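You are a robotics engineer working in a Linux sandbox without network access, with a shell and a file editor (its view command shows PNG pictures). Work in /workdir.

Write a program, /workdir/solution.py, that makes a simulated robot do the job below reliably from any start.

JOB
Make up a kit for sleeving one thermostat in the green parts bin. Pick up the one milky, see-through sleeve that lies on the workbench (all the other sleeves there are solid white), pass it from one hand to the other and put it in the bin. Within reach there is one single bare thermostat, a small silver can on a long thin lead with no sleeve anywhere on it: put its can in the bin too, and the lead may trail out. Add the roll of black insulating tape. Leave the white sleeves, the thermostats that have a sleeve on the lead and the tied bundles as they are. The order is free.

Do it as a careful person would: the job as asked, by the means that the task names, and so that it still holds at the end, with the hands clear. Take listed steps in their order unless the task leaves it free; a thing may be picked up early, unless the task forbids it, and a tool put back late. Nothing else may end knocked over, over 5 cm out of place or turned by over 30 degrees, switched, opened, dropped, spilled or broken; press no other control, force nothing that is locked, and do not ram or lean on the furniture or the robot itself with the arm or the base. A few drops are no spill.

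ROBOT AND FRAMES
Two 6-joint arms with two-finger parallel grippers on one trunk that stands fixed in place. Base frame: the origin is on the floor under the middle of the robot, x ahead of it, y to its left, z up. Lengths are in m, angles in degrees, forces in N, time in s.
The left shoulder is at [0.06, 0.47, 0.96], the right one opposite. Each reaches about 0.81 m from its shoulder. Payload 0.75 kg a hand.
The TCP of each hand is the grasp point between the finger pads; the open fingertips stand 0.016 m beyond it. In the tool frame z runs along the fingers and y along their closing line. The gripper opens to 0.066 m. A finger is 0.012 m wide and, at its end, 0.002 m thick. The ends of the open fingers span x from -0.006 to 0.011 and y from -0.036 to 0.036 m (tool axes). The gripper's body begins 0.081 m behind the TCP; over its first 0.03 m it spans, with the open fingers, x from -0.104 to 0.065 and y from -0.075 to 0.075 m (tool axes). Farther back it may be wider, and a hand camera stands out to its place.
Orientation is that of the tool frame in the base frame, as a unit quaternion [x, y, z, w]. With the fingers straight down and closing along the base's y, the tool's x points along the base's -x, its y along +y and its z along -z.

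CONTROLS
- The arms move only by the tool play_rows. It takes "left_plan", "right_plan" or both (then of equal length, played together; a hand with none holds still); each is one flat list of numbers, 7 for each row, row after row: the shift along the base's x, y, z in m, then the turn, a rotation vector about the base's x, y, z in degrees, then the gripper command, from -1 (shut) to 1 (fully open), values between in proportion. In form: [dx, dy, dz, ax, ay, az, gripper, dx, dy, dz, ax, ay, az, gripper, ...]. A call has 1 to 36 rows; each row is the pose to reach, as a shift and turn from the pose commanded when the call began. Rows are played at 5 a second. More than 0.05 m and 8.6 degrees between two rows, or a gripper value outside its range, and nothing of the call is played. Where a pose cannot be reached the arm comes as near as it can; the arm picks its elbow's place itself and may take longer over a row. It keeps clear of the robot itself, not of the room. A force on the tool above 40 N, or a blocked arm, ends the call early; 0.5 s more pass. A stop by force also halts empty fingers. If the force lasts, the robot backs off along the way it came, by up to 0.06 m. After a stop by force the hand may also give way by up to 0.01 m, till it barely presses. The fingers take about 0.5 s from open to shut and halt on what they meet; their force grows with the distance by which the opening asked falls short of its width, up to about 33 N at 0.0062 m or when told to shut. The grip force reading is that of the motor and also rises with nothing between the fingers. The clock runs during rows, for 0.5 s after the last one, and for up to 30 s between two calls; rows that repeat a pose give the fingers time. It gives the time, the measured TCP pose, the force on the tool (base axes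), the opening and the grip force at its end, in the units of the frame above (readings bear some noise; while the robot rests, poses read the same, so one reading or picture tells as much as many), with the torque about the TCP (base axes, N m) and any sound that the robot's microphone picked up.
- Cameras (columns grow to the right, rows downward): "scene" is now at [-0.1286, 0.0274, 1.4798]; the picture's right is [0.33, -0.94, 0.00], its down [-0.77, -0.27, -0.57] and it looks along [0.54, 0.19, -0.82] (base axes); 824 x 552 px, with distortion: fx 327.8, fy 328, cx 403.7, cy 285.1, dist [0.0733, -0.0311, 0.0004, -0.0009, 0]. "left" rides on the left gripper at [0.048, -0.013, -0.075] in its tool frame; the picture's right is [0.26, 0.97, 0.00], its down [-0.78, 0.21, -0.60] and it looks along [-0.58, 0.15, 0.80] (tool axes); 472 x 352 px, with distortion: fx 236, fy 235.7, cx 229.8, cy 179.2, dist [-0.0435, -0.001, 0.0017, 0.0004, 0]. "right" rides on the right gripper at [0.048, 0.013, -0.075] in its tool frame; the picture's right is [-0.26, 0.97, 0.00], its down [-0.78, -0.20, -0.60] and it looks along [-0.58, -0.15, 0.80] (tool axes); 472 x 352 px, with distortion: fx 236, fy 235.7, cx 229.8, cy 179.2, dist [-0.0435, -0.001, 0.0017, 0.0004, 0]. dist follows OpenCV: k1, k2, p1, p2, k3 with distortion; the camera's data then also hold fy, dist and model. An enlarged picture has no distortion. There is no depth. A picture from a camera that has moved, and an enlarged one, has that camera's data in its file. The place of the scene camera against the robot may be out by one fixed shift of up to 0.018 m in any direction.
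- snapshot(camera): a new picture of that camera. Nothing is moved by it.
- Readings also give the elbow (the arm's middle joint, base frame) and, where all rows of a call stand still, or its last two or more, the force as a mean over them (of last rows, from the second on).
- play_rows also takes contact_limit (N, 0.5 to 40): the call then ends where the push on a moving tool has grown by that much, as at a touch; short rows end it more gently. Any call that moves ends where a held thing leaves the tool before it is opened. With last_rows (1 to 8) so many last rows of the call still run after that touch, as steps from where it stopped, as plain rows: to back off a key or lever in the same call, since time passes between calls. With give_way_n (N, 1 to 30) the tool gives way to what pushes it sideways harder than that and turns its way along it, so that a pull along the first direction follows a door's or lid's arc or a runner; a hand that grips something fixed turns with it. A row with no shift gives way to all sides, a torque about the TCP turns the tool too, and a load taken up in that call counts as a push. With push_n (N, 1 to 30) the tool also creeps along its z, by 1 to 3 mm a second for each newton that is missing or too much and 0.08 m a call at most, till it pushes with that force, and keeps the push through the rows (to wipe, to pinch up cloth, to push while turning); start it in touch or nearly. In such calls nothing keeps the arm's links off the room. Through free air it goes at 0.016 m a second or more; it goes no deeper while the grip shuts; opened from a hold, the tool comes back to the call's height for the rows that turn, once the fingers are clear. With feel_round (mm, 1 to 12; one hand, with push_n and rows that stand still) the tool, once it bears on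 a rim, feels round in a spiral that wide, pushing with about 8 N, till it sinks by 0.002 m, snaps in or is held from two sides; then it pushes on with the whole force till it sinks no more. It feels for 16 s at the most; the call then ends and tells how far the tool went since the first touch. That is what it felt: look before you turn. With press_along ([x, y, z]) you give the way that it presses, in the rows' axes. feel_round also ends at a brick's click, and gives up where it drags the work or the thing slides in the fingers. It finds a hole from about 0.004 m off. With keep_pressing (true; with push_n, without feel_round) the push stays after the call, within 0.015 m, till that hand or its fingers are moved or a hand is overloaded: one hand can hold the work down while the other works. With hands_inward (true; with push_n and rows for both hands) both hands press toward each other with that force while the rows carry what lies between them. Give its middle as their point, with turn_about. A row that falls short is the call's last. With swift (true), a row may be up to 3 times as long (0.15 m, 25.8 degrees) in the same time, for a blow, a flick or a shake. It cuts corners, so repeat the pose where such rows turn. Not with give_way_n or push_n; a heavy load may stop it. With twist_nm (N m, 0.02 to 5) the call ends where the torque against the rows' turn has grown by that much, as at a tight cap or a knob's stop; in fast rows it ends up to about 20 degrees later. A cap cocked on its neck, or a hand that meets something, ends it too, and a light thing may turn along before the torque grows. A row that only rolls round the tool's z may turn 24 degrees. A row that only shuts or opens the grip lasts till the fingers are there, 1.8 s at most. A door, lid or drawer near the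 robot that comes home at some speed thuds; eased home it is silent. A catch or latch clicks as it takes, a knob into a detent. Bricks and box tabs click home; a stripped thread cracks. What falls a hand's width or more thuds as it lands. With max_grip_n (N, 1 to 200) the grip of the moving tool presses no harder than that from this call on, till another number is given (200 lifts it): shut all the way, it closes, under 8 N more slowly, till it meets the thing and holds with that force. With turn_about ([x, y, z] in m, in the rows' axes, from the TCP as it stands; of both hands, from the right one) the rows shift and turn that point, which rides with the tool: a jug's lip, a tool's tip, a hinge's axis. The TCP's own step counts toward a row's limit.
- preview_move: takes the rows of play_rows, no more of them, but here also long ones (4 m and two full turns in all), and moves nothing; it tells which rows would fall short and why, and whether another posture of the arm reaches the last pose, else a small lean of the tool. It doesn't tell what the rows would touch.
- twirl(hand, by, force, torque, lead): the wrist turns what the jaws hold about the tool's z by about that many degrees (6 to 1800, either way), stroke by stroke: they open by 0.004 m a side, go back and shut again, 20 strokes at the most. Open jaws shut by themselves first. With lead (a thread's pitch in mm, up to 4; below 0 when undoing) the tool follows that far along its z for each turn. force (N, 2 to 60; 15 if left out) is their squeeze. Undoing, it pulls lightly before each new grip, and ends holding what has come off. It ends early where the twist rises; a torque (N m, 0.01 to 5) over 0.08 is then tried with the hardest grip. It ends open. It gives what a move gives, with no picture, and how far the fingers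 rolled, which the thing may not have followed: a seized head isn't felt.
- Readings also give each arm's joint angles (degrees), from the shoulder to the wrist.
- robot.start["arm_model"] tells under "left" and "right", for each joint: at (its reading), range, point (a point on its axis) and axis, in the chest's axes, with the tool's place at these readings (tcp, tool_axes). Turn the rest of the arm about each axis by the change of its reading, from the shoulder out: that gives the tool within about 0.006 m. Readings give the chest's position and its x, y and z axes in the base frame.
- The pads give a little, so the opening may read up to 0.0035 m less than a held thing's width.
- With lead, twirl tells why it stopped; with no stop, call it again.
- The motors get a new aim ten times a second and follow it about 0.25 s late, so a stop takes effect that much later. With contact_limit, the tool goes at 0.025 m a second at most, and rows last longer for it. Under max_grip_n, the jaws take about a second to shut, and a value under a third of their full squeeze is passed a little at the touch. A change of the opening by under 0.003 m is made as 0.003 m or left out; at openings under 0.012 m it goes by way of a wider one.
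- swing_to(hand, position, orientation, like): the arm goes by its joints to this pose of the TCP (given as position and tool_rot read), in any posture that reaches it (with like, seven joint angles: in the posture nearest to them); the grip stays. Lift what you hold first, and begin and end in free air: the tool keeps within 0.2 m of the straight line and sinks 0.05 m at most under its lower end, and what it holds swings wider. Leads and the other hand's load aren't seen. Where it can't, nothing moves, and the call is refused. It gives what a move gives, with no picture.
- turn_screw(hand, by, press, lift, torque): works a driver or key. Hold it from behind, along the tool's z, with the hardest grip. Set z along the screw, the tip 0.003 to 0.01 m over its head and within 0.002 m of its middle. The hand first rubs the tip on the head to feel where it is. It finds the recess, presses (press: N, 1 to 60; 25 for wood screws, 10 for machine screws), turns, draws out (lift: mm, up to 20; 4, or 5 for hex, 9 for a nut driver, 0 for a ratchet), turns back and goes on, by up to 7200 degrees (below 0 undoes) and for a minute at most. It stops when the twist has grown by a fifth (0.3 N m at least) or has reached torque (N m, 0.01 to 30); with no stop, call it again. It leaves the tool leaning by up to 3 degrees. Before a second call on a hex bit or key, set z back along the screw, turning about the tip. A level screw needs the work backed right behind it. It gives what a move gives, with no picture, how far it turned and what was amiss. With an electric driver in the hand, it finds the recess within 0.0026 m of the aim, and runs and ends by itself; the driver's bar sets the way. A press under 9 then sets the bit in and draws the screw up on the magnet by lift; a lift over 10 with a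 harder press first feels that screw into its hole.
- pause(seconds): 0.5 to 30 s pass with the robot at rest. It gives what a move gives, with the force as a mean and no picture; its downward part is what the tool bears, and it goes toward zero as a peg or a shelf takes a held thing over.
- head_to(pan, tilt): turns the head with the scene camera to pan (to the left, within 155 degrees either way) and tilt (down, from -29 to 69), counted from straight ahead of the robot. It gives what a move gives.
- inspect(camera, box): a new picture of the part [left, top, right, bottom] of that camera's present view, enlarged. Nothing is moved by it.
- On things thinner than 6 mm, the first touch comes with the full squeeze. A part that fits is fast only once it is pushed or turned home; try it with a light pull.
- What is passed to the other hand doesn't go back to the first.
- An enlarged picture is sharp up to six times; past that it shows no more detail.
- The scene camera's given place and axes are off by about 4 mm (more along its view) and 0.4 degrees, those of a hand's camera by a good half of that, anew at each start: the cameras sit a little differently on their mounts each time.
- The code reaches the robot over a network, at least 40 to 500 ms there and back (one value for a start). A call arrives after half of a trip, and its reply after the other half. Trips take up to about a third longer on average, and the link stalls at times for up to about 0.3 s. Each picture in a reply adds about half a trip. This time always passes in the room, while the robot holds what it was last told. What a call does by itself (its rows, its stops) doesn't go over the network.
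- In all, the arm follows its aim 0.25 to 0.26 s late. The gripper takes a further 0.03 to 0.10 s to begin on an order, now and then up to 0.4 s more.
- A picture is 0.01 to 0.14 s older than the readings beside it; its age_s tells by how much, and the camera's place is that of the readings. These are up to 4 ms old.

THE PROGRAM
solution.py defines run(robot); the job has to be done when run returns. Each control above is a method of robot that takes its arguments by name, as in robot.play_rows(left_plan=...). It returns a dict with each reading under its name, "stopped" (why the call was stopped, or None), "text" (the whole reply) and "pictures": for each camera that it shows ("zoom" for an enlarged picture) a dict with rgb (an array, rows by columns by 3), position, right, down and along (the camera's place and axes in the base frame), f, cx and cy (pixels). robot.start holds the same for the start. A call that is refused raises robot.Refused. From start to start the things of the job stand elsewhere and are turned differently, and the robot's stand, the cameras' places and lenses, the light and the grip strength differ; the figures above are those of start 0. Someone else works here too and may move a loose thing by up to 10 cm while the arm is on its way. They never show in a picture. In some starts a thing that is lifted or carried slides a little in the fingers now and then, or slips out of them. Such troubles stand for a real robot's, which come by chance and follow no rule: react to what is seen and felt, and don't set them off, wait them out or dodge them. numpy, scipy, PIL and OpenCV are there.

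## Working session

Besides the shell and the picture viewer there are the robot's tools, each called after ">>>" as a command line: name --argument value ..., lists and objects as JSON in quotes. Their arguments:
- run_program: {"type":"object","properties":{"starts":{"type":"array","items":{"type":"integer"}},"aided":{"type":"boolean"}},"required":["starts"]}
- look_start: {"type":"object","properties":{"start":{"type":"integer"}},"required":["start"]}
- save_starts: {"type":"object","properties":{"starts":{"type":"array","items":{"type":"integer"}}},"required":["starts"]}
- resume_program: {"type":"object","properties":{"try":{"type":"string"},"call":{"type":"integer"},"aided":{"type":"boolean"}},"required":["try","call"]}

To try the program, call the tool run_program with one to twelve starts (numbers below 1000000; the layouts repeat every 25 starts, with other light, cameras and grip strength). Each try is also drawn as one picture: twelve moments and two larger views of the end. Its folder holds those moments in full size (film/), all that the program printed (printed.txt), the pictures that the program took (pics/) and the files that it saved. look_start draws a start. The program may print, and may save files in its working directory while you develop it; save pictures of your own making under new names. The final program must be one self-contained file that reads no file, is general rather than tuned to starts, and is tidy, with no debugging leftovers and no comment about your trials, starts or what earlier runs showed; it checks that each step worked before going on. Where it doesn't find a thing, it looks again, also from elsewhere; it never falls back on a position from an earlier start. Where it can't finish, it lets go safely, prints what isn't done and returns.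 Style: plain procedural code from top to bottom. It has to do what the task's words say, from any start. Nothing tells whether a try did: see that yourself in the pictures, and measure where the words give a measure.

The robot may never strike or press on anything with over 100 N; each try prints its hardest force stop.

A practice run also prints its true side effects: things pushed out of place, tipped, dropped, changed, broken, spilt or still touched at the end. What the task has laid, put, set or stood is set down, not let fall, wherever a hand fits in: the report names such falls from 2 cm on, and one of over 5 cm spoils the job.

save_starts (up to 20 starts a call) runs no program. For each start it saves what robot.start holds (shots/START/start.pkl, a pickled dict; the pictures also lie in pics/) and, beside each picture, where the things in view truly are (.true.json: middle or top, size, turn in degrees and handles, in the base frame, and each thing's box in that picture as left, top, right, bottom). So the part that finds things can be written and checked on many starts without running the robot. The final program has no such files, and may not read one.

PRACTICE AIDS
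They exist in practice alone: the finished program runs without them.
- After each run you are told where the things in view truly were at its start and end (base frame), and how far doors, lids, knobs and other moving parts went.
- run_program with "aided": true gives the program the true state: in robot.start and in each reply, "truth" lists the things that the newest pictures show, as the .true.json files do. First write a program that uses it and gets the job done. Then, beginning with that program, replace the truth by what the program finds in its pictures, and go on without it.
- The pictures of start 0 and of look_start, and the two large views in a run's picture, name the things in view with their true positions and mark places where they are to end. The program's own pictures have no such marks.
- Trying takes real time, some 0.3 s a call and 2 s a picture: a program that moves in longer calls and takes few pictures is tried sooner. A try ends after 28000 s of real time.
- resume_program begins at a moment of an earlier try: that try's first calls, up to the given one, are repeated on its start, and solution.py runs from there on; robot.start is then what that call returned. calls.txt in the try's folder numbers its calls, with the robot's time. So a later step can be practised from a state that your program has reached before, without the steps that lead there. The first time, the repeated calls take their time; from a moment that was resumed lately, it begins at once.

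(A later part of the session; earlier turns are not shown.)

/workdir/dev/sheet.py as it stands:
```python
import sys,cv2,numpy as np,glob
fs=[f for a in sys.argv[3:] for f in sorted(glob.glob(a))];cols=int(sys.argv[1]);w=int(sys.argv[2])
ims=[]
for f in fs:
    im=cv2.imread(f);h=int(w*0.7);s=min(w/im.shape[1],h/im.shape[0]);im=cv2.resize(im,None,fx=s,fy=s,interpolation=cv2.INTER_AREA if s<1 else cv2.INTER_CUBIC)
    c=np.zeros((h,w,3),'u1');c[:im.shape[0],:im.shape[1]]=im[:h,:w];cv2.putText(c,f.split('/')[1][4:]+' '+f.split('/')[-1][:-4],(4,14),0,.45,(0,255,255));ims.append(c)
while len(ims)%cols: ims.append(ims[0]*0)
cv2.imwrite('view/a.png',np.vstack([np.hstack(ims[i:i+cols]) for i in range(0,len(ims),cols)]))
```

>>> run_program --starts '[62,63,65,68,69,70,71,72,73,74,77,78]'

```text
start 62: the program ran to its end; ended at 375 s after 136 calls; force stops 0; side effects: none; picture: runs/035_start62/film.png
truly, at the start (base frame, m): milky sleeve middle [0.524, 0.14, 0.782], turned -90.0 degrees; green parts bin middle [0.58, -0.02, 0.842], turned -90.0 degrees; thermostat middle [0.617, 0.164, 0.789], turned -104.0 degrees; insulating tape middle [0.451, 0.138, 0.789], turned -171.0 degrees; half-sleeved thermostat middle [0.402, 0.071, 0.789], turned 4.0 degrees; sleeved thermostat middle [0.438, 0.227, 0.789], turned -102.0 degrees; lead wire middle [0.39, 0.303, 0.782]; sleeved thermostat middle [0.472, 0.243, 0.789], turned -82.0 degrees; half-fitted sleeve middle [0.382, 0.313, 0.782], turned 84.0 degrees; sleeved thermostat middle [0.463, 0.286, 0.789], turned -76.0 degrees; fitted sleeve middle [0.491, 0.225, 0.785], turned 5.0 degrees; sleeved thermostat middle [0.489, 0.272, 0.789], turned -130.0 degrees; sleeved thermostat middle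 [0.451, 0.33, 0.789], turned -90.0 degrees; fitted sleeve middle [0.526, 0.253, 0.785], turned 12.0 degrees; fitted sleeve middle [0.537, 0.248, 0.788], turned -20.0 degrees; fitted sleeve middle [0.517, 0.29, 0.785], turned 0.0 degrees
truly, at the end (base frame, m): milky sleeve middle [0.559, -0.011, 0.786], turned 121.0 degrees; green parts bin middle [0.58, -0.02, 0.842], turned -90.0 degrees; thermostat middle [0.523, 0.007, 0.788], turned -112.0 degrees; insulating tape middle [0.554, -0.053, 0.796], turned 82.0 degrees; wide sleeve bundle middle [0.428, -0.328, 0.809], turned -90.0 degrees; half-fitted sleeve middle [0.382, 0.313, 0.782], turned 84.0 degrees; lead wire middle [0.39, 0.303, 0.782]; sleeved thermostat middle [0.451, 0.33, 0.789], turned -90.0 degrees; sleeved thermostat middle [0.463, 0.286, 0.789], turned -76.0 degrees; sleeve middle [0.52, 0.483, 0.782], turned -44.0 degrees; sleeve middle [0.524, 0.462, 0.782], turned 132.0 degrees; sleeve middle [0.518, 0.389, 0.782], turned -157.0 degrees; fitted sleeve middle [0.504, 0.322, 0.785], turned -13.0 degrees; sleeved thermostat middle [0.438, 0.227, 0.789], turned -102.0 degrees; sleeve middle [0.547, 0.482, 0.784], turned -40.0 degrees; sleeved thermostat middle [0.489, 0.272, 0.789], turned -130.0 degrees

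start 63: the program ran to its end; ended at 403 s after 136 calls; force stops 0; side effects: none; picture: runs/035_start63/film.png
truly, at the start (base frame, m): milky sleeve middle [0.524, 0.14, 0.782], turned -90.0 degrees; green parts bin middle [0.58, -0.02, 0.842], turned -90.0 degrees; thermostat middle [0.617, 0.164, 0.789], turned -104.0 degrees; insulating tape middle [0.463, 0.134, 0.789], turned 67.0 degrees; lead wire middle [0.39, 0.303, 0.782]; half-fitted sleeve middle [0.382, 0.313, 0.782], turned 84.0 degrees; sleeved thermostat middle [0.438, 0.227, 0.789], turned -102.0 degrees; sleeved thermostat middle [0.463, 0.286, 0.789], turned -76.0 degrees; sleeved thermostat middle [0.451, 0.33, 0.789], turned -90.0 degrees; sleeved thermostat middle [0.472, 0.243, 0.789], turned -82.0 degrees; sleeved thermostat middle [0.489, 0.272, 0.789], turned -130.0 degrees; fitted sleeve middle [0.491, 0.225, 0.785], turned 5.0 degrees; fitted sleeve middle [0.504, 0.322, 0.785], turned -13.0 degrees; fitted sleeve middle [0.517, 0.29, 0.785], turned 0.0 degrees; fitted sleeve middle [0.526, 0.253, 0.785], turned 12.0 degrees; fitted sleeve middle [0.537, 0.248, 0.788], turned -19.0 degrees
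truly, at the end (base frame, m): milky sleeve middle [0.539, 0.002, 0.786], turned 116.0 degrees; green parts bin middle [0.58, -0.02, 0.842], turned -90.0 degrees; thermostat middle [0.522, 0.006, 0.791], turned -95.0 degrees; insulating tape middle [0.546, -0.048, 0.796], turned -48.0 degrees; wide sleeve bundle middle [0.429, -0.328, 0.809], turned -90.0 degrees; half-fitted sleeve middle [0.382, 0.313, 0.782], turned 84.0 degrees; lead wire middle [0.39, 0.303, 0.782]; sleeved thermostat middle [0.451, 0.33, 0.789], turned -90.0 degrees; sleeved thermostat middle [0.463, 0.286, 0.789], turned -76.0 degrees; sleeve middle [0.52, 0.483, 0.782], turned -44.0 degrees; sleeve middle [0.523, 0.462, 0.782], turned 132.0 degrees; sleeve middle [0.518, 0.389, 0.782], turned -157.0 degrees; fitted sleeve middle [0.504, 0.322, 0.785], turned -13.0 degrees; sleeved thermostat middle [0.438, 0.227, 0.789], turned -102.0 degrees; sleeve middle [0.547, 0.482, 0.784], turned -40.0 degrees; sleeved thermostat middle [0.489, 0.272, 0.789], turned -130.0 degrees

start 65: the program ran to its end; ended at 388 s after 140 calls; force stops 3, the hardest at 40 N; side effects: none; picture: runs/035_start65/film.png
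truly, at the start (base frame, m): milky sleeve middle [0.524, 0.14, 0.782], turned -90.0 degrees; green parts bin middle [0.58, -0.02, 0.842], turned -90.0 degrees; thermostat middle [0.617, 0.164, 0.789], turned -104.0 degrees; insulating tape middle [0.447, 0.123, 0.789], turned 95.0 degrees; sleeved thermostat middle [0.438, 0.227, 0.789], turned -102.0 degrees; lead wire middle [0.39, 0.303, 0.782]; half-fitted sleeve middle [0.382, 0.313, 0.782], turned 84.0 degrees; sleeved thermostat middle [0.463, 0.286, 0.789], turned -76.0 degrees; sleeved thermostat middle [0.472, 0.243, 0.789], turned -82.0 degrees; sleeved thermostat middle [0.451, 0.33, 0.789], turned -90.0 degrees; sleeved thermostat middle [0.489, 0.272, 0.789], turned -130.0 degrees; fitted sleeve middle [0.491, 0.225, 0.785], turned 5.0 degrees; half-sleeved thermostat middle [0.402, 0.071, 0.789], turned 4.0 degrees; fitted sleeve middle [0.517, 0.29, 0.785], turned 0.0 degrees; fitted sleeve middle [0.504, 0.322, 0.785], turned -13.0 degrees; fitted sleeve middle [0.526, 0.253, 0.785], turned 12.0 degrees
truly, at the end (base frame, m): milky sleeve middle [0.532, -0.009, 0.786], turned 122.0 degrees; green parts bin middle [0.58, -0.02, 0.842], turned -90.0 degrees; thermostat middle [0.509, 0.008, 0.793], turned -87.0 degrees; insulating tape middle [0.554, -0.041, 0.796], turned -15.0 degrees; wide sleeve bundle middle [0.429, -0.328, 0.809], turned -90.0 degrees; half-fitted sleeve middle [0.382, 0.313, 0.782], turned 84.0 degrees; lead wire middle [0.39, 0.303, 0.782]; sleeved thermostat middle [0.451, 0.33, 0.789], turned -90.0 degrees; sleeved thermostat middle [0.463, 0.286, 0.789], turned -76.0 degrees; sleeve middle [0.52, 0.483, 0.782], turned -44.0 degrees; sleeve middle [0.523, 0.462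, 0.782], turned 132.0 degrees; sleeve middle [0.518, 0.389, 0.782], turned -157.0 degrees; fitted sleeve middle [0.504, 0.322, 0.785], turned -13.0 degrees; sleeved thermostat middle [0.438, 0.227, 0.789], turned -102.0 degrees; sleeve middle [0.547, 0.482, 0.784], turned -40.0 degrees; sleeved thermostat middle [0.489, 0.272, 0.789], turned -130.0 degrees

start 68: the program ran to its end; ended at 399 s after 136 calls; force stops 0; side effects: none; picture: runs/035_start68/film.png
truly, at the start (base frame, m): milky sleeve middle [0.524, 0.14, 0.782], turned -90.0 degrees; green parts bin middle [0.58, -0.02, 0.842], turned -90.0 degrees; thermostat middle [0.617, 0.164, 0.789], turned -104.0 degrees; insulating tape middle [0.464, 0.134, 0.789], turned -80.0 degrees; sleeved thermostat middle [0.438, 0.227, 0.789], turned -102.0 degrees; lead wire middle [0.39, 0.303, 0.782]; half-fitted sleeve middle [0.382, 0.313, 0.782], turned 84.0 degrees; sleeved thermostat middle [0.463, 0.286, 0.789], turned -76.0 degrees; sleeved thermostat middle [0.472, 0.243, 0.789], turned -82.0 degrees; sleeved thermostat middle [0.451, 0.33, 0.789], turned -90.0 degrees; sleeved thermostat middle [0.489, 0.272, 0.789], turned -130.0 degrees; fitted sleeve middle [0.491, 0.225, 0.785], turned 5.0 degrees; half-sleeved thermostat middle [0.402, 0.071, 0.789], turned 4.0 degrees; fitted sleeve middle [0.517, 0.29, 0.785], turned 0.0 degrees; fitted sleeve middle [0.504, 0.322, 0.785], turned -13.0 degrees; fitted sleeve middle [0.526, 0.253, 0.785], turned 12.0 degrees
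truly, at the end (base frame, m): milky sleeve middle [0.535, -0.016, 0.786], turned 119.0 degrees; green parts bin middle [0.58, -0.02, 0.842], turned -90.0 degrees; insulating tape middle [0.539, -0.049, 0.797], turned -108.0 degrees; wide sleeve bundle middle [0.428, -0.328, 0.809], turned -90.0 degrees; half-fitted sleeve middle [0.382, 0.313, 0.782], turned 84.0 degrees; lead wire middle [0.39, 0.303, 0.782]; sleeved thermostat middle [0.451, 0.33, 0.789], turned -90.0 degrees; sleeved thermostat middle [0.463, 0.286, 0.789], turned -76.0 degrees; sleeve middle [0.52, 0.483, 0.782], turned -44.0 degrees; sleeve middle [0.524, 0.462, 0.782], turned 132.0 degrees; sleeve middle [0.518, 0.389, 0.782], turned -157.0 degrees; fitted sleeve middle [0.504, 0.322, 0.785], turned -13.0 degrees; sleeve middle [0.547, 0.482, 0.784], turned -40.0 degrees; sleeved thermostat middle [0.438, 0.227, 0.789], turned -102.0 degrees; sleeved thermostat middle [0.489, 0.272, 0.789], turned -130.0 degrees; sleeve middle [0.547, 0.518, 0.782], turned 168.0 degrees

start 69: the program ran to its end; ended at 411 s after 144 calls; force stops 7, the hardest at 40 N; side effects: none; picture: runs/035_start69/film.png
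truly, at the start (base frame, m): milky sleeve middle [0.524, 0.14, 0.782], turned -90.0 degrees; green parts bin middle [0.58, -0.02, 0.842], turned -90.0 degrees; thermostat middle [0.617, 0.164, 0.789], turned -104.0 degrees; insulating tape middle [0.457, 0.128, 0.789], turned 172.0 degrees; half-sleeved thermostat middle [0.402, 0.071, 0.789], turned 4.0 degrees; sleeved thermostat middle [0.438, 0.227, 0.789], turned -102.0 degrees; wide sleeve bundle middle [0.428, -0.328, 0.809], turned -90.0 degrees; lead wire middle [0.39, 0.303, 0.782]; half-fitted sleeve middle [0.382, 0.313, 0.782], turned 84.0 degrees; sleeved thermostat middle [0.472, 0.243, 0.789], turned -82.0 degrees; sleeved thermostat middle [0.463, 0.286, 0.789], turned -76.0 degrees; sleeved thermostat middle [0.451, 0.33, 0.789], turned -90.0 degrees; sleeved thermostat middle [0.489, 0.272, 0.789], turned -130.0 degrees; fitted sleeve middle [0.491, 0.225, 0.785], turned 5.0 degrees; fitted sleeve middle [0.526, 0.253, 0.785], turned 12.0 degrees; fitted sleeve middle [0.517, 0.29, 0.785], turned 0.0 degrees
truly, at the end (base frame, m): milky sleeve middle [0.546, -0.015, 0.786], turned 120.0 degrees; green parts bin middle [0.58, -0.02, 0.842], turned -90.0 degrees; thermostat middle [0.536, 0.016, 0.792], turned -135.0 degrees; insulating tape middle [0.538, -0.033, 0.797], turned 151.0 degrees; wide sleeve bundle middle [0.428, -0.328, 0.809], turned -90.0 degrees; half-fitted sleeve middle [0.382, 0.313, 0.782], turned 84.0 degrees; lead wire middle [0.39, 0.303, 0.782]; sleeved thermostat middle [0.451, 0.33, 0.789], turned -90.0 degrees; sleeved thermostat middle [0.463, 0.286, 0.789], turned -76.0 degrees; sleeve middle [0.52, 0.483, 0.782], turned -44.0 degrees; sleeve middle [0.524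, 0.462, 0.782], turned 132.0 degrees; sleeve middle [0.518, 0.389, 0.782], turned -157.0 degrees; fitted sleeve middle [0.504, 0.322, 0.785], turned -13.0 degrees; sleeve middle [0.547, 0.482, 0.784], turned -40.0 degrees; sleeved thermostat middle [0.438, 0.227, 0.789], turned -102.0 degrees; sleeved thermostat middle [0.489, 0.272, 0.789], turned -130.0 degrees

start 70: the program ran to its end; ended at 419 s after 143 calls; force stops 0; side effects: none; picture: runs/035_start70/film.png
truly, at the start (base frame, m): milky sleeve middle [0.524, 0.09, 0.782], turned -90.0 degrees; green parts bin middle [0.58, -0.07, 0.842], turned -90.0 degrees; thermostat middle [0.617, 0.114, 0.789], turned -104.0 degrees; insulating tape middle [0.44, 0.102, 0.789], turned 86.0 degrees; lead wire middle [0.39, 0.253, 0.782]; half-fitted sleeve middle [0.382, 0.263, 0.782], turned 84.0 degrees; sleeved thermostat middle [0.438, 0.177, 0.789], turned -102.0 degrees; sleeved thermostat middle [0.472, 0.193, 0.789], turned -82.0 degrees; sleeved thermostat middle [0.463, 0.236, 0.789], turned -76.0 degrees; sleeved thermostat middle [0.451, 0.28, 0.789], turned -90.0 degrees; half-sleeved thermostat middle [0.402, 0.021, 0.789], turned 4.0 degrees; sleeved thermostat middle [0.489, 0.222, 0.789], turned -130.0 degrees; fitted sleeve middle [0.491, 0.175, 0.785], turned 5.0 degrees; fitted sleeve middle [0.517, 0.24, 0.785], turned 0.0 degrees; fitted sleeve middle [0.504, 0.272, 0.785], turned -13.0 degrees; fitted sleeve middle [0.526, 0.203, 0.785], turned 12.0 degrees
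truly, at the end (base frame, m): milky sleeve middle [0.554, -0.068, 0.786], turned 124.0 degrees; green parts bin middle [0.58, -0.07, 0.842], turned -90.0 degrees; thermostat middle [0.541, -0.045, 0.793], turned -139.0 degrees; insulating tape middle [0.541, -0.093, 0.796], turned 33.0 degrees; wide sleeve bundle middle [0.429, -0.378, 0.809], turned -90.0 degrees; half-fitted sleeve middle [0.382, 0.263, 0.782], turned 84.0 degrees; lead wire middle [0.39, 0.253, 0.782]; sleeved thermostat middle [0.451, 0.28, 0.789], turned -90.0 degrees; sleeve middle [0.52, 0.433, 0.782], turned -44.0 degrees; sleeve middle [0.523, 0.412, 0.782], turned 132.0 degrees; sleeve middle [0.547, 0.432, 0.784], turned -40.0 degrees; sleeve middle [0.518, 0.339, 0.782], turned -157.0 degrees; sleeve middle [0.547, 0.468, 0.782], turned 168.0 degrees; sleeved thermostat middle [0.463, 0.236, 0.789], turned -76.0 degrees; sleeve middle [0.556, 0.432, 0.782], turned -45.0 degrees; sleeve middle [0.568, 0.428, 0.788], turned 2.0 degrees

start 71: the program ran to its end; ended at 388 s after 143 calls; force stops 7, the hardest at 40 N; side effects: none; picture: runs/035_start71/film.png
truly, at the start (base frame, m): milky sleeve middle [0.524, 0.14, 0.782], turned -90.0 degrees; green parts bin middle [0.58, -0.02, 0.842], turned -90.0 degrees; thermostat middle [0.617, 0.164, 0.789], turned -104.0 degrees; insulating tape middle [0.463, 0.146, 0.789], turned -18.0 degrees; sleeved thermostat middle [0.438, 0.227, 0.789], turned -102.0 degrees; lead wire middle [0.39, 0.303, 0.782]; half-fitted sleeve middle [0.382, 0.313, 0.782], turned 84.0 degrees; half-sleeved thermostat middle [0.402, 0.071, 0.789], turned 4.0 degrees; sleeved thermostat middle [0.472, 0.243, 0.789], turned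 -82.0 degrees; sleeved thermostat middle [0.463, 0.286, 0.789], turned -76.0 degrees; fitted sleeve middle [0.491, 0.225, 0.785], turned 5.0 degrees; sleeved thermostat middle [0.451, 0.33, 0.789], turned -90.0 degrees; sleeved thermostat middle [0.489, 0.272, 0.789], turned -130.0 degrees; fitted sleeve middle [0.526, 0.253, 0.785], turned 12.0 degrees; fitted sleeve middle [0.537, 0.248, 0.788], turned -20.0 degrees; fitted sleeve middle [0.517, 0.29, 0.785], turned 0.0 degrees
truly, at the end (base frame, m): milky sleeve middle [0.557, -0.005, 0.786], turned 119.0 degrees; green parts bin middle [0.58, -0.02, 0.842], turned -90.0 degrees; thermostat middle [0.531, 0.019, 0.792], turned -124.0 degrees; insulating tape middle [0.537, -0.028, 0.796], turned -36.0 degrees; wide sleeve bundle middle [0.428, -0.328, 0.809], turned -90.0 degrees; half-fitted sleeve middle [0.382, 0.313, 0.782], turned 84.0 degrees; lead wire middle [0.39, 0.303, 0.782]; sleeved thermostat middle [0.451, 0.33, 0.789], turned -90.0 degrees; sleeve middle [0.52, 0.483, 0.782], turned -44.0 degrees; sleeve middle [0.524, 0.462, 0.782], turned 132.0 degrees; sleeved thermostat middle [0.463, 0.286, 0.789], turned -76.0 degrees; sleeve middle [0.518, 0.389, 0.782], turned -157.0 degrees; fitted sleeve middle [0.504, 0.322, 0.785], turned -13.0 degrees; sleeve middle [0.547, 0.482, 0.784], turned -40.0 degrees; sleeved thermostat middle [0.438, 0.227, 0.789], turned -102.0 degrees; sleeve middle [0.547, 0.518, 0.782], turned 168.0 degrees

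start 72: the program ran to its end; ended at 374 s after 137 calls; force stops 1, the hardest at 40 N; side effects: none; picture: runs/035_start72/film.png
truly, at the start (base frame, m): milky sleeve middle [0.524, 0.14, 0.782], turned -90.0 degrees; green parts bin middle [0.58, -0.02, 0.842], turned -90.0 degrees; thermostat middle [0.617, 0.164, 0.789], turned -104.0 degrees; insulating tape middle [0.46, 0.142, 0.789], turned 15.0 degrees; lead wire middle [0.39, 0.303, 0.782]; half-fitted sleeve middle [0.382, 0.313, 0.782], turned 84.0 degrees; sleeved thermostat middle [0.438, 0.227, 0.789], turned -102.0 degrees; sleeved thermostat middle [0.463, 0.286, 0.789], turned -76.0 degrees; sleeved thermostat middle [0.451, 0.33, 0.789], turned -90.0 degrees; sleeved thermostat middle [0.472, 0.243, 0.789], turned -82.0 degrees; sleeved thermostat middle [0.489, 0.272, 0.789], turned -130.0 degrees; fitted sleeve middle [0.491, 0.225, 0.785], turned 5.0 degrees; half-sleeved thermostat middle [0.402, 0.071, 0.789], turned 4.0 degrees; fitted sleeve middle [0.504, 0.322, 0.785], turned -13.0 degrees; fitted sleeve middle [0.517, 0.29, 0.785], turned 0.0 degrees; fitted sleeve middle [0.526, 0.253, 0.785], turned 12.0 degrees
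truly, at the end (base frame, m): milky sleeve middle [0.55, -0.002, 0.786], turned 119.0 degrees; green parts bin middle [0.58, -0.02, 0.842], turned -90.0 degrees; thermostat middle [0.535, 0.0, 0.792], turned -121.0 degrees; insulating tape middle [0.527, -0.054, 0.793], turned -37.0 degrees; wide sleeve bundle middle [0.429, -0.328, 0.809], turned -90.0 degrees; half-fitted sleeve middle [0.382, 0.313, 0.782], turned 84.0 degrees; lead wire middle [0.39, 0.303, 0.782]; sleeved thermostat middle [0.451, 0.33, 0.789], turned -90.0 degrees; sleeved thermostat middle [0.463, 0.286, 0.789], turned -76.0 degrees; sleeve middle [0.52, 0.483, 0.782], turned -44.0 degrees; sleeve middle [0.523, 0.462, 0.782], turned 132.0 degrees; sleeve middle [0.518, 0.389, 0.782], turned -157.0 degrees; fitted sleeve middle [0.504, 0.322, 0.785], turned -13.0 degrees; sleeved thermostat middle [0.438, 0.227, 0.789], turned -102.0 degrees; sleeve middle [0.547, 0.482, 0.784], turned -40.0 degrees; sleeved thermostat middle [0.489, 0.272, 0.789], turned -130.0 degrees

start 73: the program ran to its end; ended at 371 s after 136 calls; force stops 0; side effects: none; picture: runs/035_start73/film.png
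truly, at the start (base frame, m): milky sleeve middle [0.524, 0.14, 0.782], turned -90.0 degrees; green parts bin middle [0.58, -0.02, 0.842], turned -90.0 degrees; thermostat middle [0.617, 0.164, 0.789], turned -104.0 degrees; insulating tape middle [0.459, 0.151, 0.789], turned 8.0 degrees; sleeved thermostat middle [0.438, 0.227, 0.789], turned -102.0 degrees; half-sleeved thermostat middle [0.402, 0.071, 0.789], turned 4.0 degrees; lead wire middle [0.39, 0.303, 0.782]; half-fitted sleeve middle [0.382, 0.313, 0.782], turned 84.0 degrees; sleeved thermostat middle [0.472, 0.243, 0.789], turned -82.0 degrees; sleeved thermostat middle [0.463, 0.286, 0.789], turned -76.0 degrees; fitted sleeve middle [0.491, 0.225, 0.785], turned 5.0 degrees; sleeved thermostat middle [0.489, 0.272, 0.789], turned -130.0 degrees; sleeved thermostat middle [0.451, 0.33, 0.789], turned -90.0 degrees; fitted sleeve middle [0.526, 0.253, 0.785], turned 12.0 degrees; fitted sleeve middle [0.537, 0.248, 0.788], turned -20.0 degrees; fitted sleeve middle [0.517, 0.29, 0.785], turned 0.0 degrees
truly, at the end (base frame, m): milky sleeve middle [0.545, -0.021, 0.786], turned 122.0 degrees; green parts bin middle [0.58, -0.02, 0.842], turned -90.0 degrees; thermostat middle [0.522, 0.014, 0.793], turned -107.0 degrees; insulating tape middle [0.551, -0.049, 0.797], turned -16.0 degrees; wide sleeve bundle middle [0.428, -0.328, 0.809], turned -90.0 degrees; half-fitted sleeve middle [0.382, 0.313, 0.782], turned 84.0 degrees; lead wire middle [0.39, 0.303, 0.782]; sleeved thermostat middle [0.451, 0.33, 0.789], turned -90.0 degrees; sleeved thermostat middle [0.463, 0.286, 0.789], turned -76.0 degrees; sleeve middle [0.52, 0.483, 0.782], turned -44.0 degrees; sleeve middle [0.524, 0.462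, 0.782], turned 132.0 degrees; sleeve middle [0.518, 0.389, 0.782], turned -157.0 degrees; fitted sleeve middle [0.504, 0.322, 0.785], turned -13.0 degrees; sleeved thermostat middle [0.438, 0.227, 0.789], turned -102.0 degrees; sleeve middle [0.547, 0.482, 0.784], turned -40.0 degrees; sleeved thermostat middle [0.489, 0.272, 0.789], turned -130.0 degrees

start 74: the program ran to its end; ended at 372 s after 136 calls; force stops 0; side effects: none; picture: runs/035_start74/film.png
truly, at the start (base frame, m): milky sleeve middle [0.524, 0.14, 0.782], turned -90.0 degrees; green parts bin middle [0.58, -0.02, 0.842], turned -90.0 degrees; thermostat middle [0.617, 0.164, 0.789], turned -104.0 degrees; insulating tape middle [0.469, 0.134, 0.789], turned -99.0 degrees; half-sleeved thermostat middle [0.402, 0.071, 0.789], turned 4.0 degrees; sleeved thermostat middle [0.438, 0.227, 0.789], turned -102.0 degrees; lead wire middle [0.39, 0.303, 0.782]; half-fitted sleeve middle [0.382, 0.313, 0.782], turned 84.0 degrees; sleeved thermostat middle [0.472, 0.243, 0.789], turned -82.0 degrees; sleeved thermostat middle [0.463, 0.286, 0.789], turned -76.0 degrees; fitted sleeve middle [0.491, 0.225, 0.785], turned 5.0 degrees; sleeved thermostat middle [0.489, 0.272, 0.789], turned -130.0 degrees; sleeved thermostat middle [0.451, 0.33, 0.789], turned -90.0 degrees; fitted sleeve middle [0.526, 0.253, 0.785], turned 12.0 degrees; fitted sleeve middle [0.537, 0.248, 0.788], turned -19.0 degrees; fitted sleeve middle [0.517, 0.29, 0.785], turned 0.0 degrees
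truly, at the end (base frame, m): milky sleeve middle [0.533, -0.016, 0.786], turned 120.0 degrees; green parts bin middle [0.58, -0.02, 0.842], turned -90.0 degrees; thermostat middle [0.564, -0.001, 0.788], turned -98.0 degrees; insulating tape middle [0.536, -0.042, 0.797], turned -140.0 degrees; wide sleeve bundle middle [0.429, -0.328, 0.809], turned -90.0 degrees; half-fitted sleeve middle [0.382, 0.313, 0.782], turned 84.0 degrees; lead wire middle [0.39, 0.303, 0.782]; sleeved thermostat middle [0.451, 0.33, 0.789], turned -90.0 degrees; sleeved thermostat middle [0.463, 0.286, 0.789], turned -76.0 degrees; sleeve middle [0.52, 0.483, 0.782], turned -44.0 degrees; sleeve middle [0.523, 0.462, 0.782], turned 132.0 degrees; sleeve middle [0.518, 0.389, 0.782], turned -157.0 degrees; fitted sleeve middle [0.504, 0.322, 0.785], turned -13.0 degrees; sleeved thermostat middle [0.438, 0.227, 0.789], turned -102.0 degrees; sleeve middle [0.547, 0.482, 0.784], turned -40.0 degrees; sleeved thermostat middle [0.489, 0.272, 0.789], turned -130.0 degrees

start 77: the program ran to its end; ended at 416 s after 137 calls; force stops 1, the hardest at 40 N; side effects: none; picture: runs/035_start77/film.png
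truly, at the start (base frame, m): milky sleeve middle [0.524, 0.19, 0.782], turned -90.0 degrees; green parts bin middle [0.58, 0.03, 0.842], turned -90.0 degrees; thermostat middle [0.617, 0.214, 0.789], turned -104.0 degrees; insulating tape middle [0.442, 0.198, 0.789], turned 175.0 degrees; half-sleeved thermostat middle [0.402, 0.121, 0.789], turned 4.0 degrees; sleeved thermostat middle [0.438, 0.277, 0.789], turned -102.0 degrees; lead wire middle [0.39, 0.353, 0.782]; half-fitted sleeve middle [0.382, 0.363, 0.782], turned 84.0 degrees; sleeved thermostat middle [0.472, 0.293, 0.789], turned -82.0 degrees; wide sleeve bundle middle [0.429, -0.278, 0.809], turned -90.0 degrees; sleeved thermostat middle [0.463, 0.336, 0.789], turned -76.0 degrees; fitted sleeve middle [0.491, 0.275, 0.785], turned 5.0 degrees; sleeved thermostat middle [0.489, 0.322, 0.789], turned -130.0 degrees; sleeved thermostat middle [0.451, 0.38, 0.789], turned -90.0 degrees; fitted sleeve middle [0.526, 0.303, 0.785], turned 12.0 degrees; fitted sleeve middle [0.537, 0.298, 0.788], turned -19.0 degrees
truly, at the end (base frame, m): milky sleeve middle [0.516, 0.05, 0.786], turned 80.0 degrees; green parts bin middle [0.58, 0.03, 0.842], turned -90.0 degrees; thermostat middle [0.539, 0.065, 0.79], turned -121.0 degrees; insulating tape middle [0.597, 0.004, 0.793], turned 147.0 degrees; half-fitted sleeve middle [0.382, 0.363, 0.782], turned 84.0 degrees; lead wire middle [0.39, 0.353, 0.782]; sleeved thermostat middle [0.451, 0.38, 0.789], turned -90.0 degrees; wide sleeve bundle middle [0.429, -0.278, 0.809], turned -90.0 degrees; sleeved thermostat middle [0.463, 0.336, 0.789], turned -76.0 degrees; sleeved thermostat middle [0.438, 0.277, 0.789], turned -102.0 degrees; fitted sleeve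 middle [0.504, 0.372, 0.785], turned -13.0 degrees; sleeved thermostat middle [0.489, 0.322, 0.789], turned -130.0 degrees; sleeve middle [0.518, 0.439, 0.782], turned -157.0 degrees; sleeved thermostat middle [0.472, 0.293, 0.789], turned -82.0 degrees; sleeve middle [0.523, 0.512, 0.782], turned 132.0 degrees; sleeve middle [0.52, 0.533, 0.782], turned -44.0 degrees

start 78: the program ran to its end; ended at 445 s after 170 calls; force stops 0; side effects: none; picture: runs/035_start78/film.png
truly, at the start (base frame, m): milky sleeve middle [0.574, 0.14, 0.782], turned -90.0 degrees; green parts bin middle [0.63, -0.02, 0.842], turned -90.0 degrees; thermostat middle [0.667, 0.164, 0.789], turned -104.0 degrees; insulating tape middle [0.516, 0.137, 0.789], turned -163.0 degrees; lead wire middle [0.44, 0.303, 0.782]; half-fitted sleeve middle [0.432, 0.313, 0.782], turned 84.0 degrees; sleeved thermostat middle [0.488, 0.227, 0.789], turned -102.0 degrees; half-sleeved thermostat middle [0.452, 0.071, 0.789], turned 4.0 degrees; sleeved thermostat middle [0.522, 0.243, 0.789], turned -82.0 degrees; sleeved thermostat middle [0.513, 0.286, 0.789], turned -76.0 degrees; sleeved thermostat middle [0.501, 0.33, 0.789], turned -90.0 degrees; fitted sleeve middle [0.541, 0.225, 0.785], turned 5.0 degrees; sleeved thermostat middle [0.539, 0.272, 0.789], turned -130.0 degrees; fitted sleeve middle [0.576, 0.253, 0.785], turned 12.0 degrees; fitted sleeve middle [0.567, 0.29, 0.785], turned 0.0 degrees; fitted sleeve middle [0.554, 0.322, 0.785], turned -13.0 degrees
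truly, at the end (base frame, m): milky sleeve middle [0.583, -0.018, 0.786], turned 126.0 degrees; green parts bin middle [0.571, -0.044, 0.842], turned -90.0 degrees; thermostat middle [0.519, -0.021, 0.788], turned -115.0 degrees; insulating tape middle [0.538, -0.065, 0.793], turned -164.0 degrees; half-fitted sleeve middle [0.432, 0.313, 0.782], turned 85.0 degrees; wide sleeve bundle middle [0.479, -0.328, 0.809], turned -90.0 degrees; lead wire middle [0.44, 0.303, 0.782]; sleeved thermostat middle [0.501, 0.33, 0.789], turned -90.0 degrees; sleeved thermostat middle [0.513, 0.286, 0.789], turned -76.0 degrees
```

```bash
cd /workdir; for d in runs/035_start*; do echo "$d: $(wc -c < $d/printed.txt) $(cat $d/printed.txt | head -3)"; done; ls runs/035_start68 runs/035_start68/pics | tail -50; tail -25 runs/035_start68/calls.txt | cut -c1-160
```

```text
runs/035_start62: 0 
runs/035_start63: 0 
runs/035_start65: 0 
runs/035_start68: 0 
runs/035_start69: 0 
runs/035_start70: 0 
runs/035_start71: 0 
runs/035_start72: 0 
runs/035_start73: 0 
runs/035_start74: 0 
runs/035_start77: 0 
runs/035_start78: 0 
092_left.json
092_left.png
095_left.json
095_left.png
101_left.json
101_left.png
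103_left.json
103_left.png
111_zoom.json
111_zoom.png
112_zoom.json
112_zoom.png
113_zoom.json
113_zoom.png
114_zoom.json
114_zoom.png
118_right.json
118_right.png
123_left.json
123_left.png
125_left.json
125_left.png
136_zoom.json
136_zoom.png
137_zoom.json
137_zoom.png
138_zoom.json
138_zoom.png
139_zoom.json
139_zoom.png
143_left.json
143_left.png
145_left.json
145_left.png
149_zoom.json
149_zoom.png
152_left.json
152_left.png
154_left.json
154_left.png
160_zoom.json
160_zoom.png
161_zoom.json
161_zoom.png
162_zoom.json
162_zoom.png
163_zoom.json
163_zoom.png
166_right.json
166_right.png
112 326.9 s play_rows
113 334.2 s play_rows
114 334.5 s snapshot
115 337.1 s play_rows
116 337.4 s snapshot
117 340.8 s play_rows
118 342.4 s play_rows
119 347.2 s play_rows
120 347.4 s inspect
121 357.1 s play_rows
122 357.3 s snapshot
123 360.2 s play_rows
124 360.4 s snapshot
125 365.9 s play_rows
126 367.9 s play_rows
127 372.9 s play_rows
128 379.6 s play_rows
129 379.8 s inspect
130 380.2 s inspect
131 380.6 s inspect
132 381.0 s inspect
133 383.7 s play_rows
134 391.3 s play_rows
135 391.5 s snapshot
136 398.8 s play_rows
```

View /workdir/runs/035_start78/film.png

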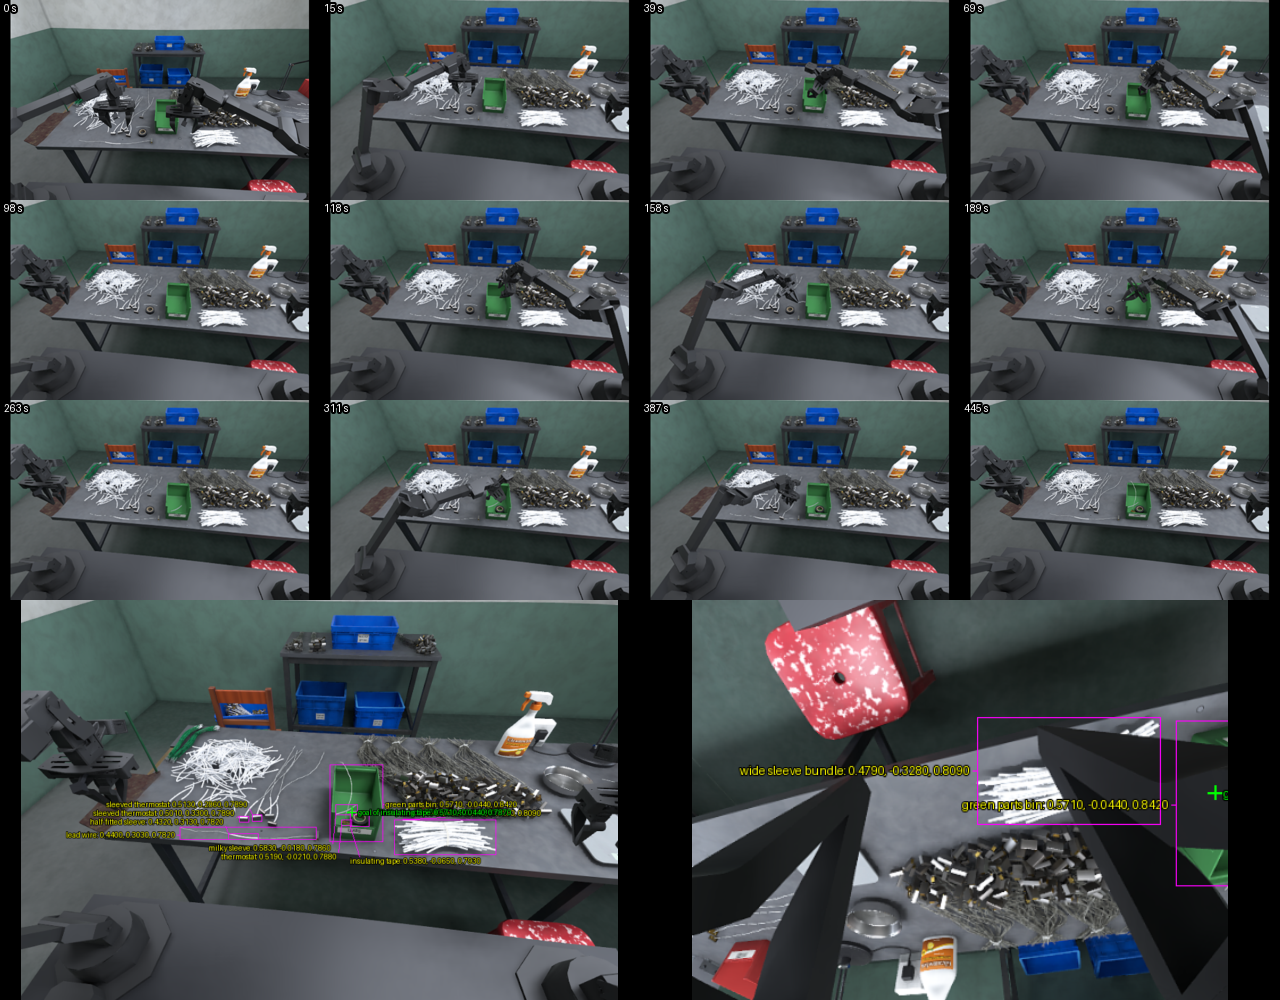

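```bash
cd /workdir && python3 dev/sheet.py 4 400 $(for d in runs/035_start*; do ls $d/pics/*_right.png | tail -1; done) && cp view/a.png view/b.png; head -42 runs/035_start78/calls.txt | cut -c1-120; ls runs/035_start78/pics/*.png | head -30 | xargs -n1 basename | tr '\n' ' '
```

```text
1 5.0 s play_rows
2 6.3 s head_to
3 6.4 s snapshot
4 6.5 s inspect
5 6.7 s inspect
6 6.8 s inspect
7 6.9 s inspect
8 9.0 s play_rows
9 15.0 s play_rows
10 15.0 s snapshot
11 16.5 s play_rows
12 20.7 s play_rows
13 20.8 s snapshot
14 26.8 s play_rows
15 28.0 s play_rows
16 33.6 s play_rows
17 33.7 s snapshot
18 35.1 s play_rows
19 38.7 s play_rows
20 38.8 s snapshot
21 41.0 s play_rows
22 48.7 s play_rows
23 51.9 s play_rows
24 52.0 s snapshot
25 58.9 s play_rows
26 59.0 s inspect
27 59.1 s inspect
28 59.2 s inspect
29 59.4 s inspect
30 61.9 s play_rows
31 69.1 s play_rows
32 69.2 s snapshot
33 75.8 s play_rows
34 75.9 s inspect
35 76.0 s inspect
36 76.1 s inspect
37 76.2 s inspect
38 77.2 s inspect
39 77.4 s inspect
40 77.5 s inspect
41 77.6 s inspect
42 79.7 s play_rows
000_left.png 000_right.png 000_scene.png 004_scene.png 005_zoom.png 006_zoom.png 007_zoom.png 008_zoom.png 012_left.png 016_left.png 022_right.png 026_right.png 031_right.png 034_zoom.png 035_zoom.png 036_zoom.png 037_zoom.png 041_right.png 044_zoom.png 045_zoom.png 046_zoom.png 047_zoom.png 048_zoom.png 049_zoom.png 050_zoom.png 051_zoom.png 055_left.png 059_left.png 065_right.png 068_right.png 
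```

View /workdir/view/b.png

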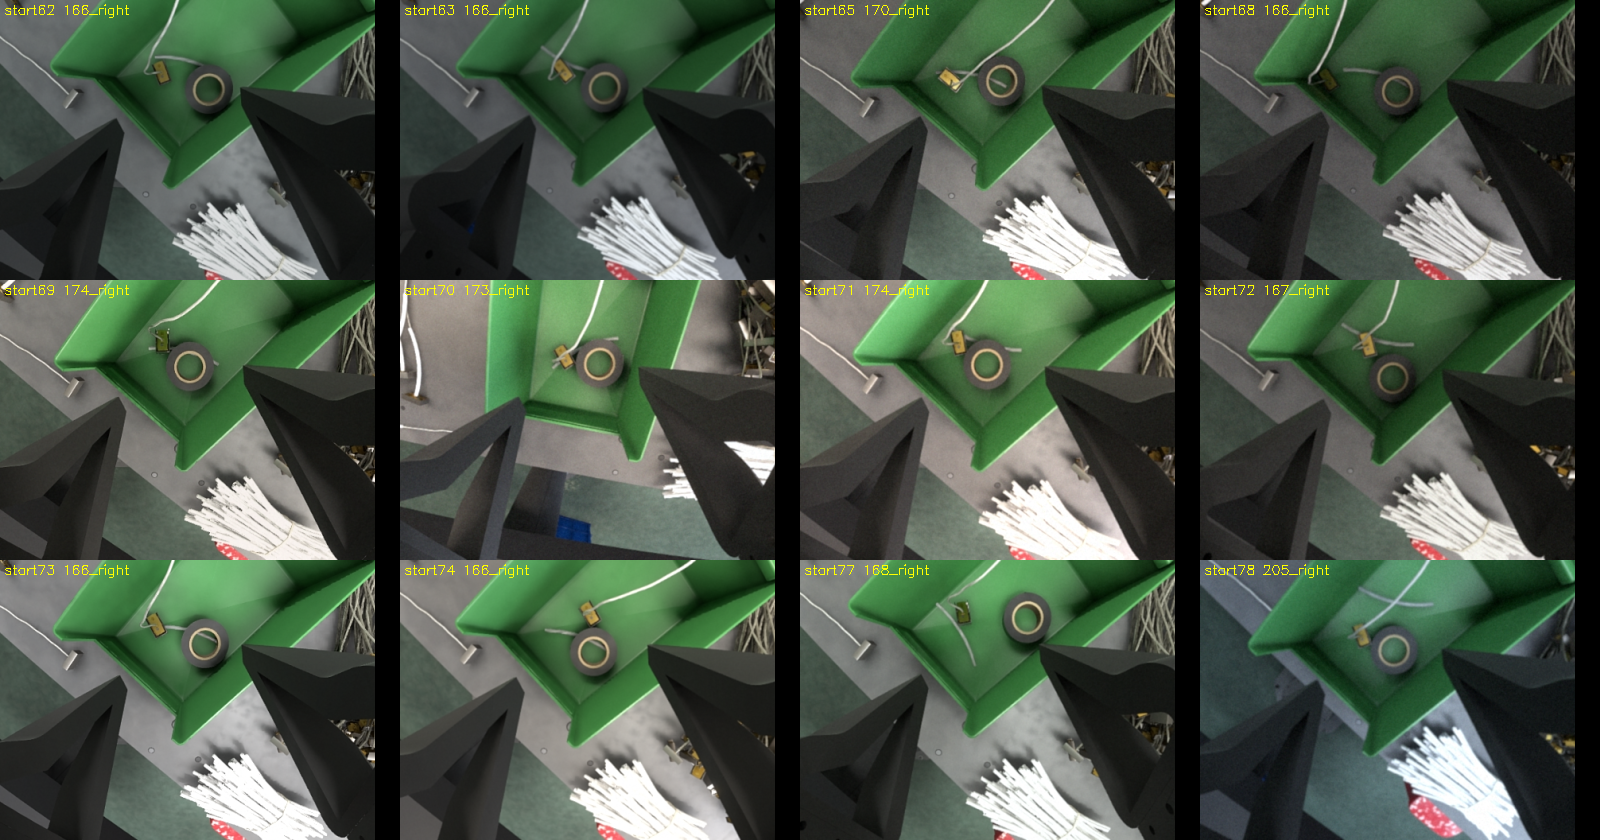

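```bash
cd /workdir && P=runs/035_start78/pics; python3 dev/sheet.py 4 400 $P/012_left.png $P/016_left.png $P/022_right.png $P/026_right.png $P/031_right.png $P/006_zoom.png $P/035_zoom.png $P/041_right.png; python3 - <<'E'
import json
for n in ('022_right','026_right','031_right','041_right'):
    d=json.load(open(f'/workdir/runs/035_start78/pics/{n}.json'))
    print(n,d.get('position'))
E
```

```text
022_right [0.36, -0.161, 1.1083]
026_right [0.4287, -0.068, 1.0423]
031_right [0.5696, -0.0559, 1.0625]
041_right [0.539, -0.0532, 1.0638]
```

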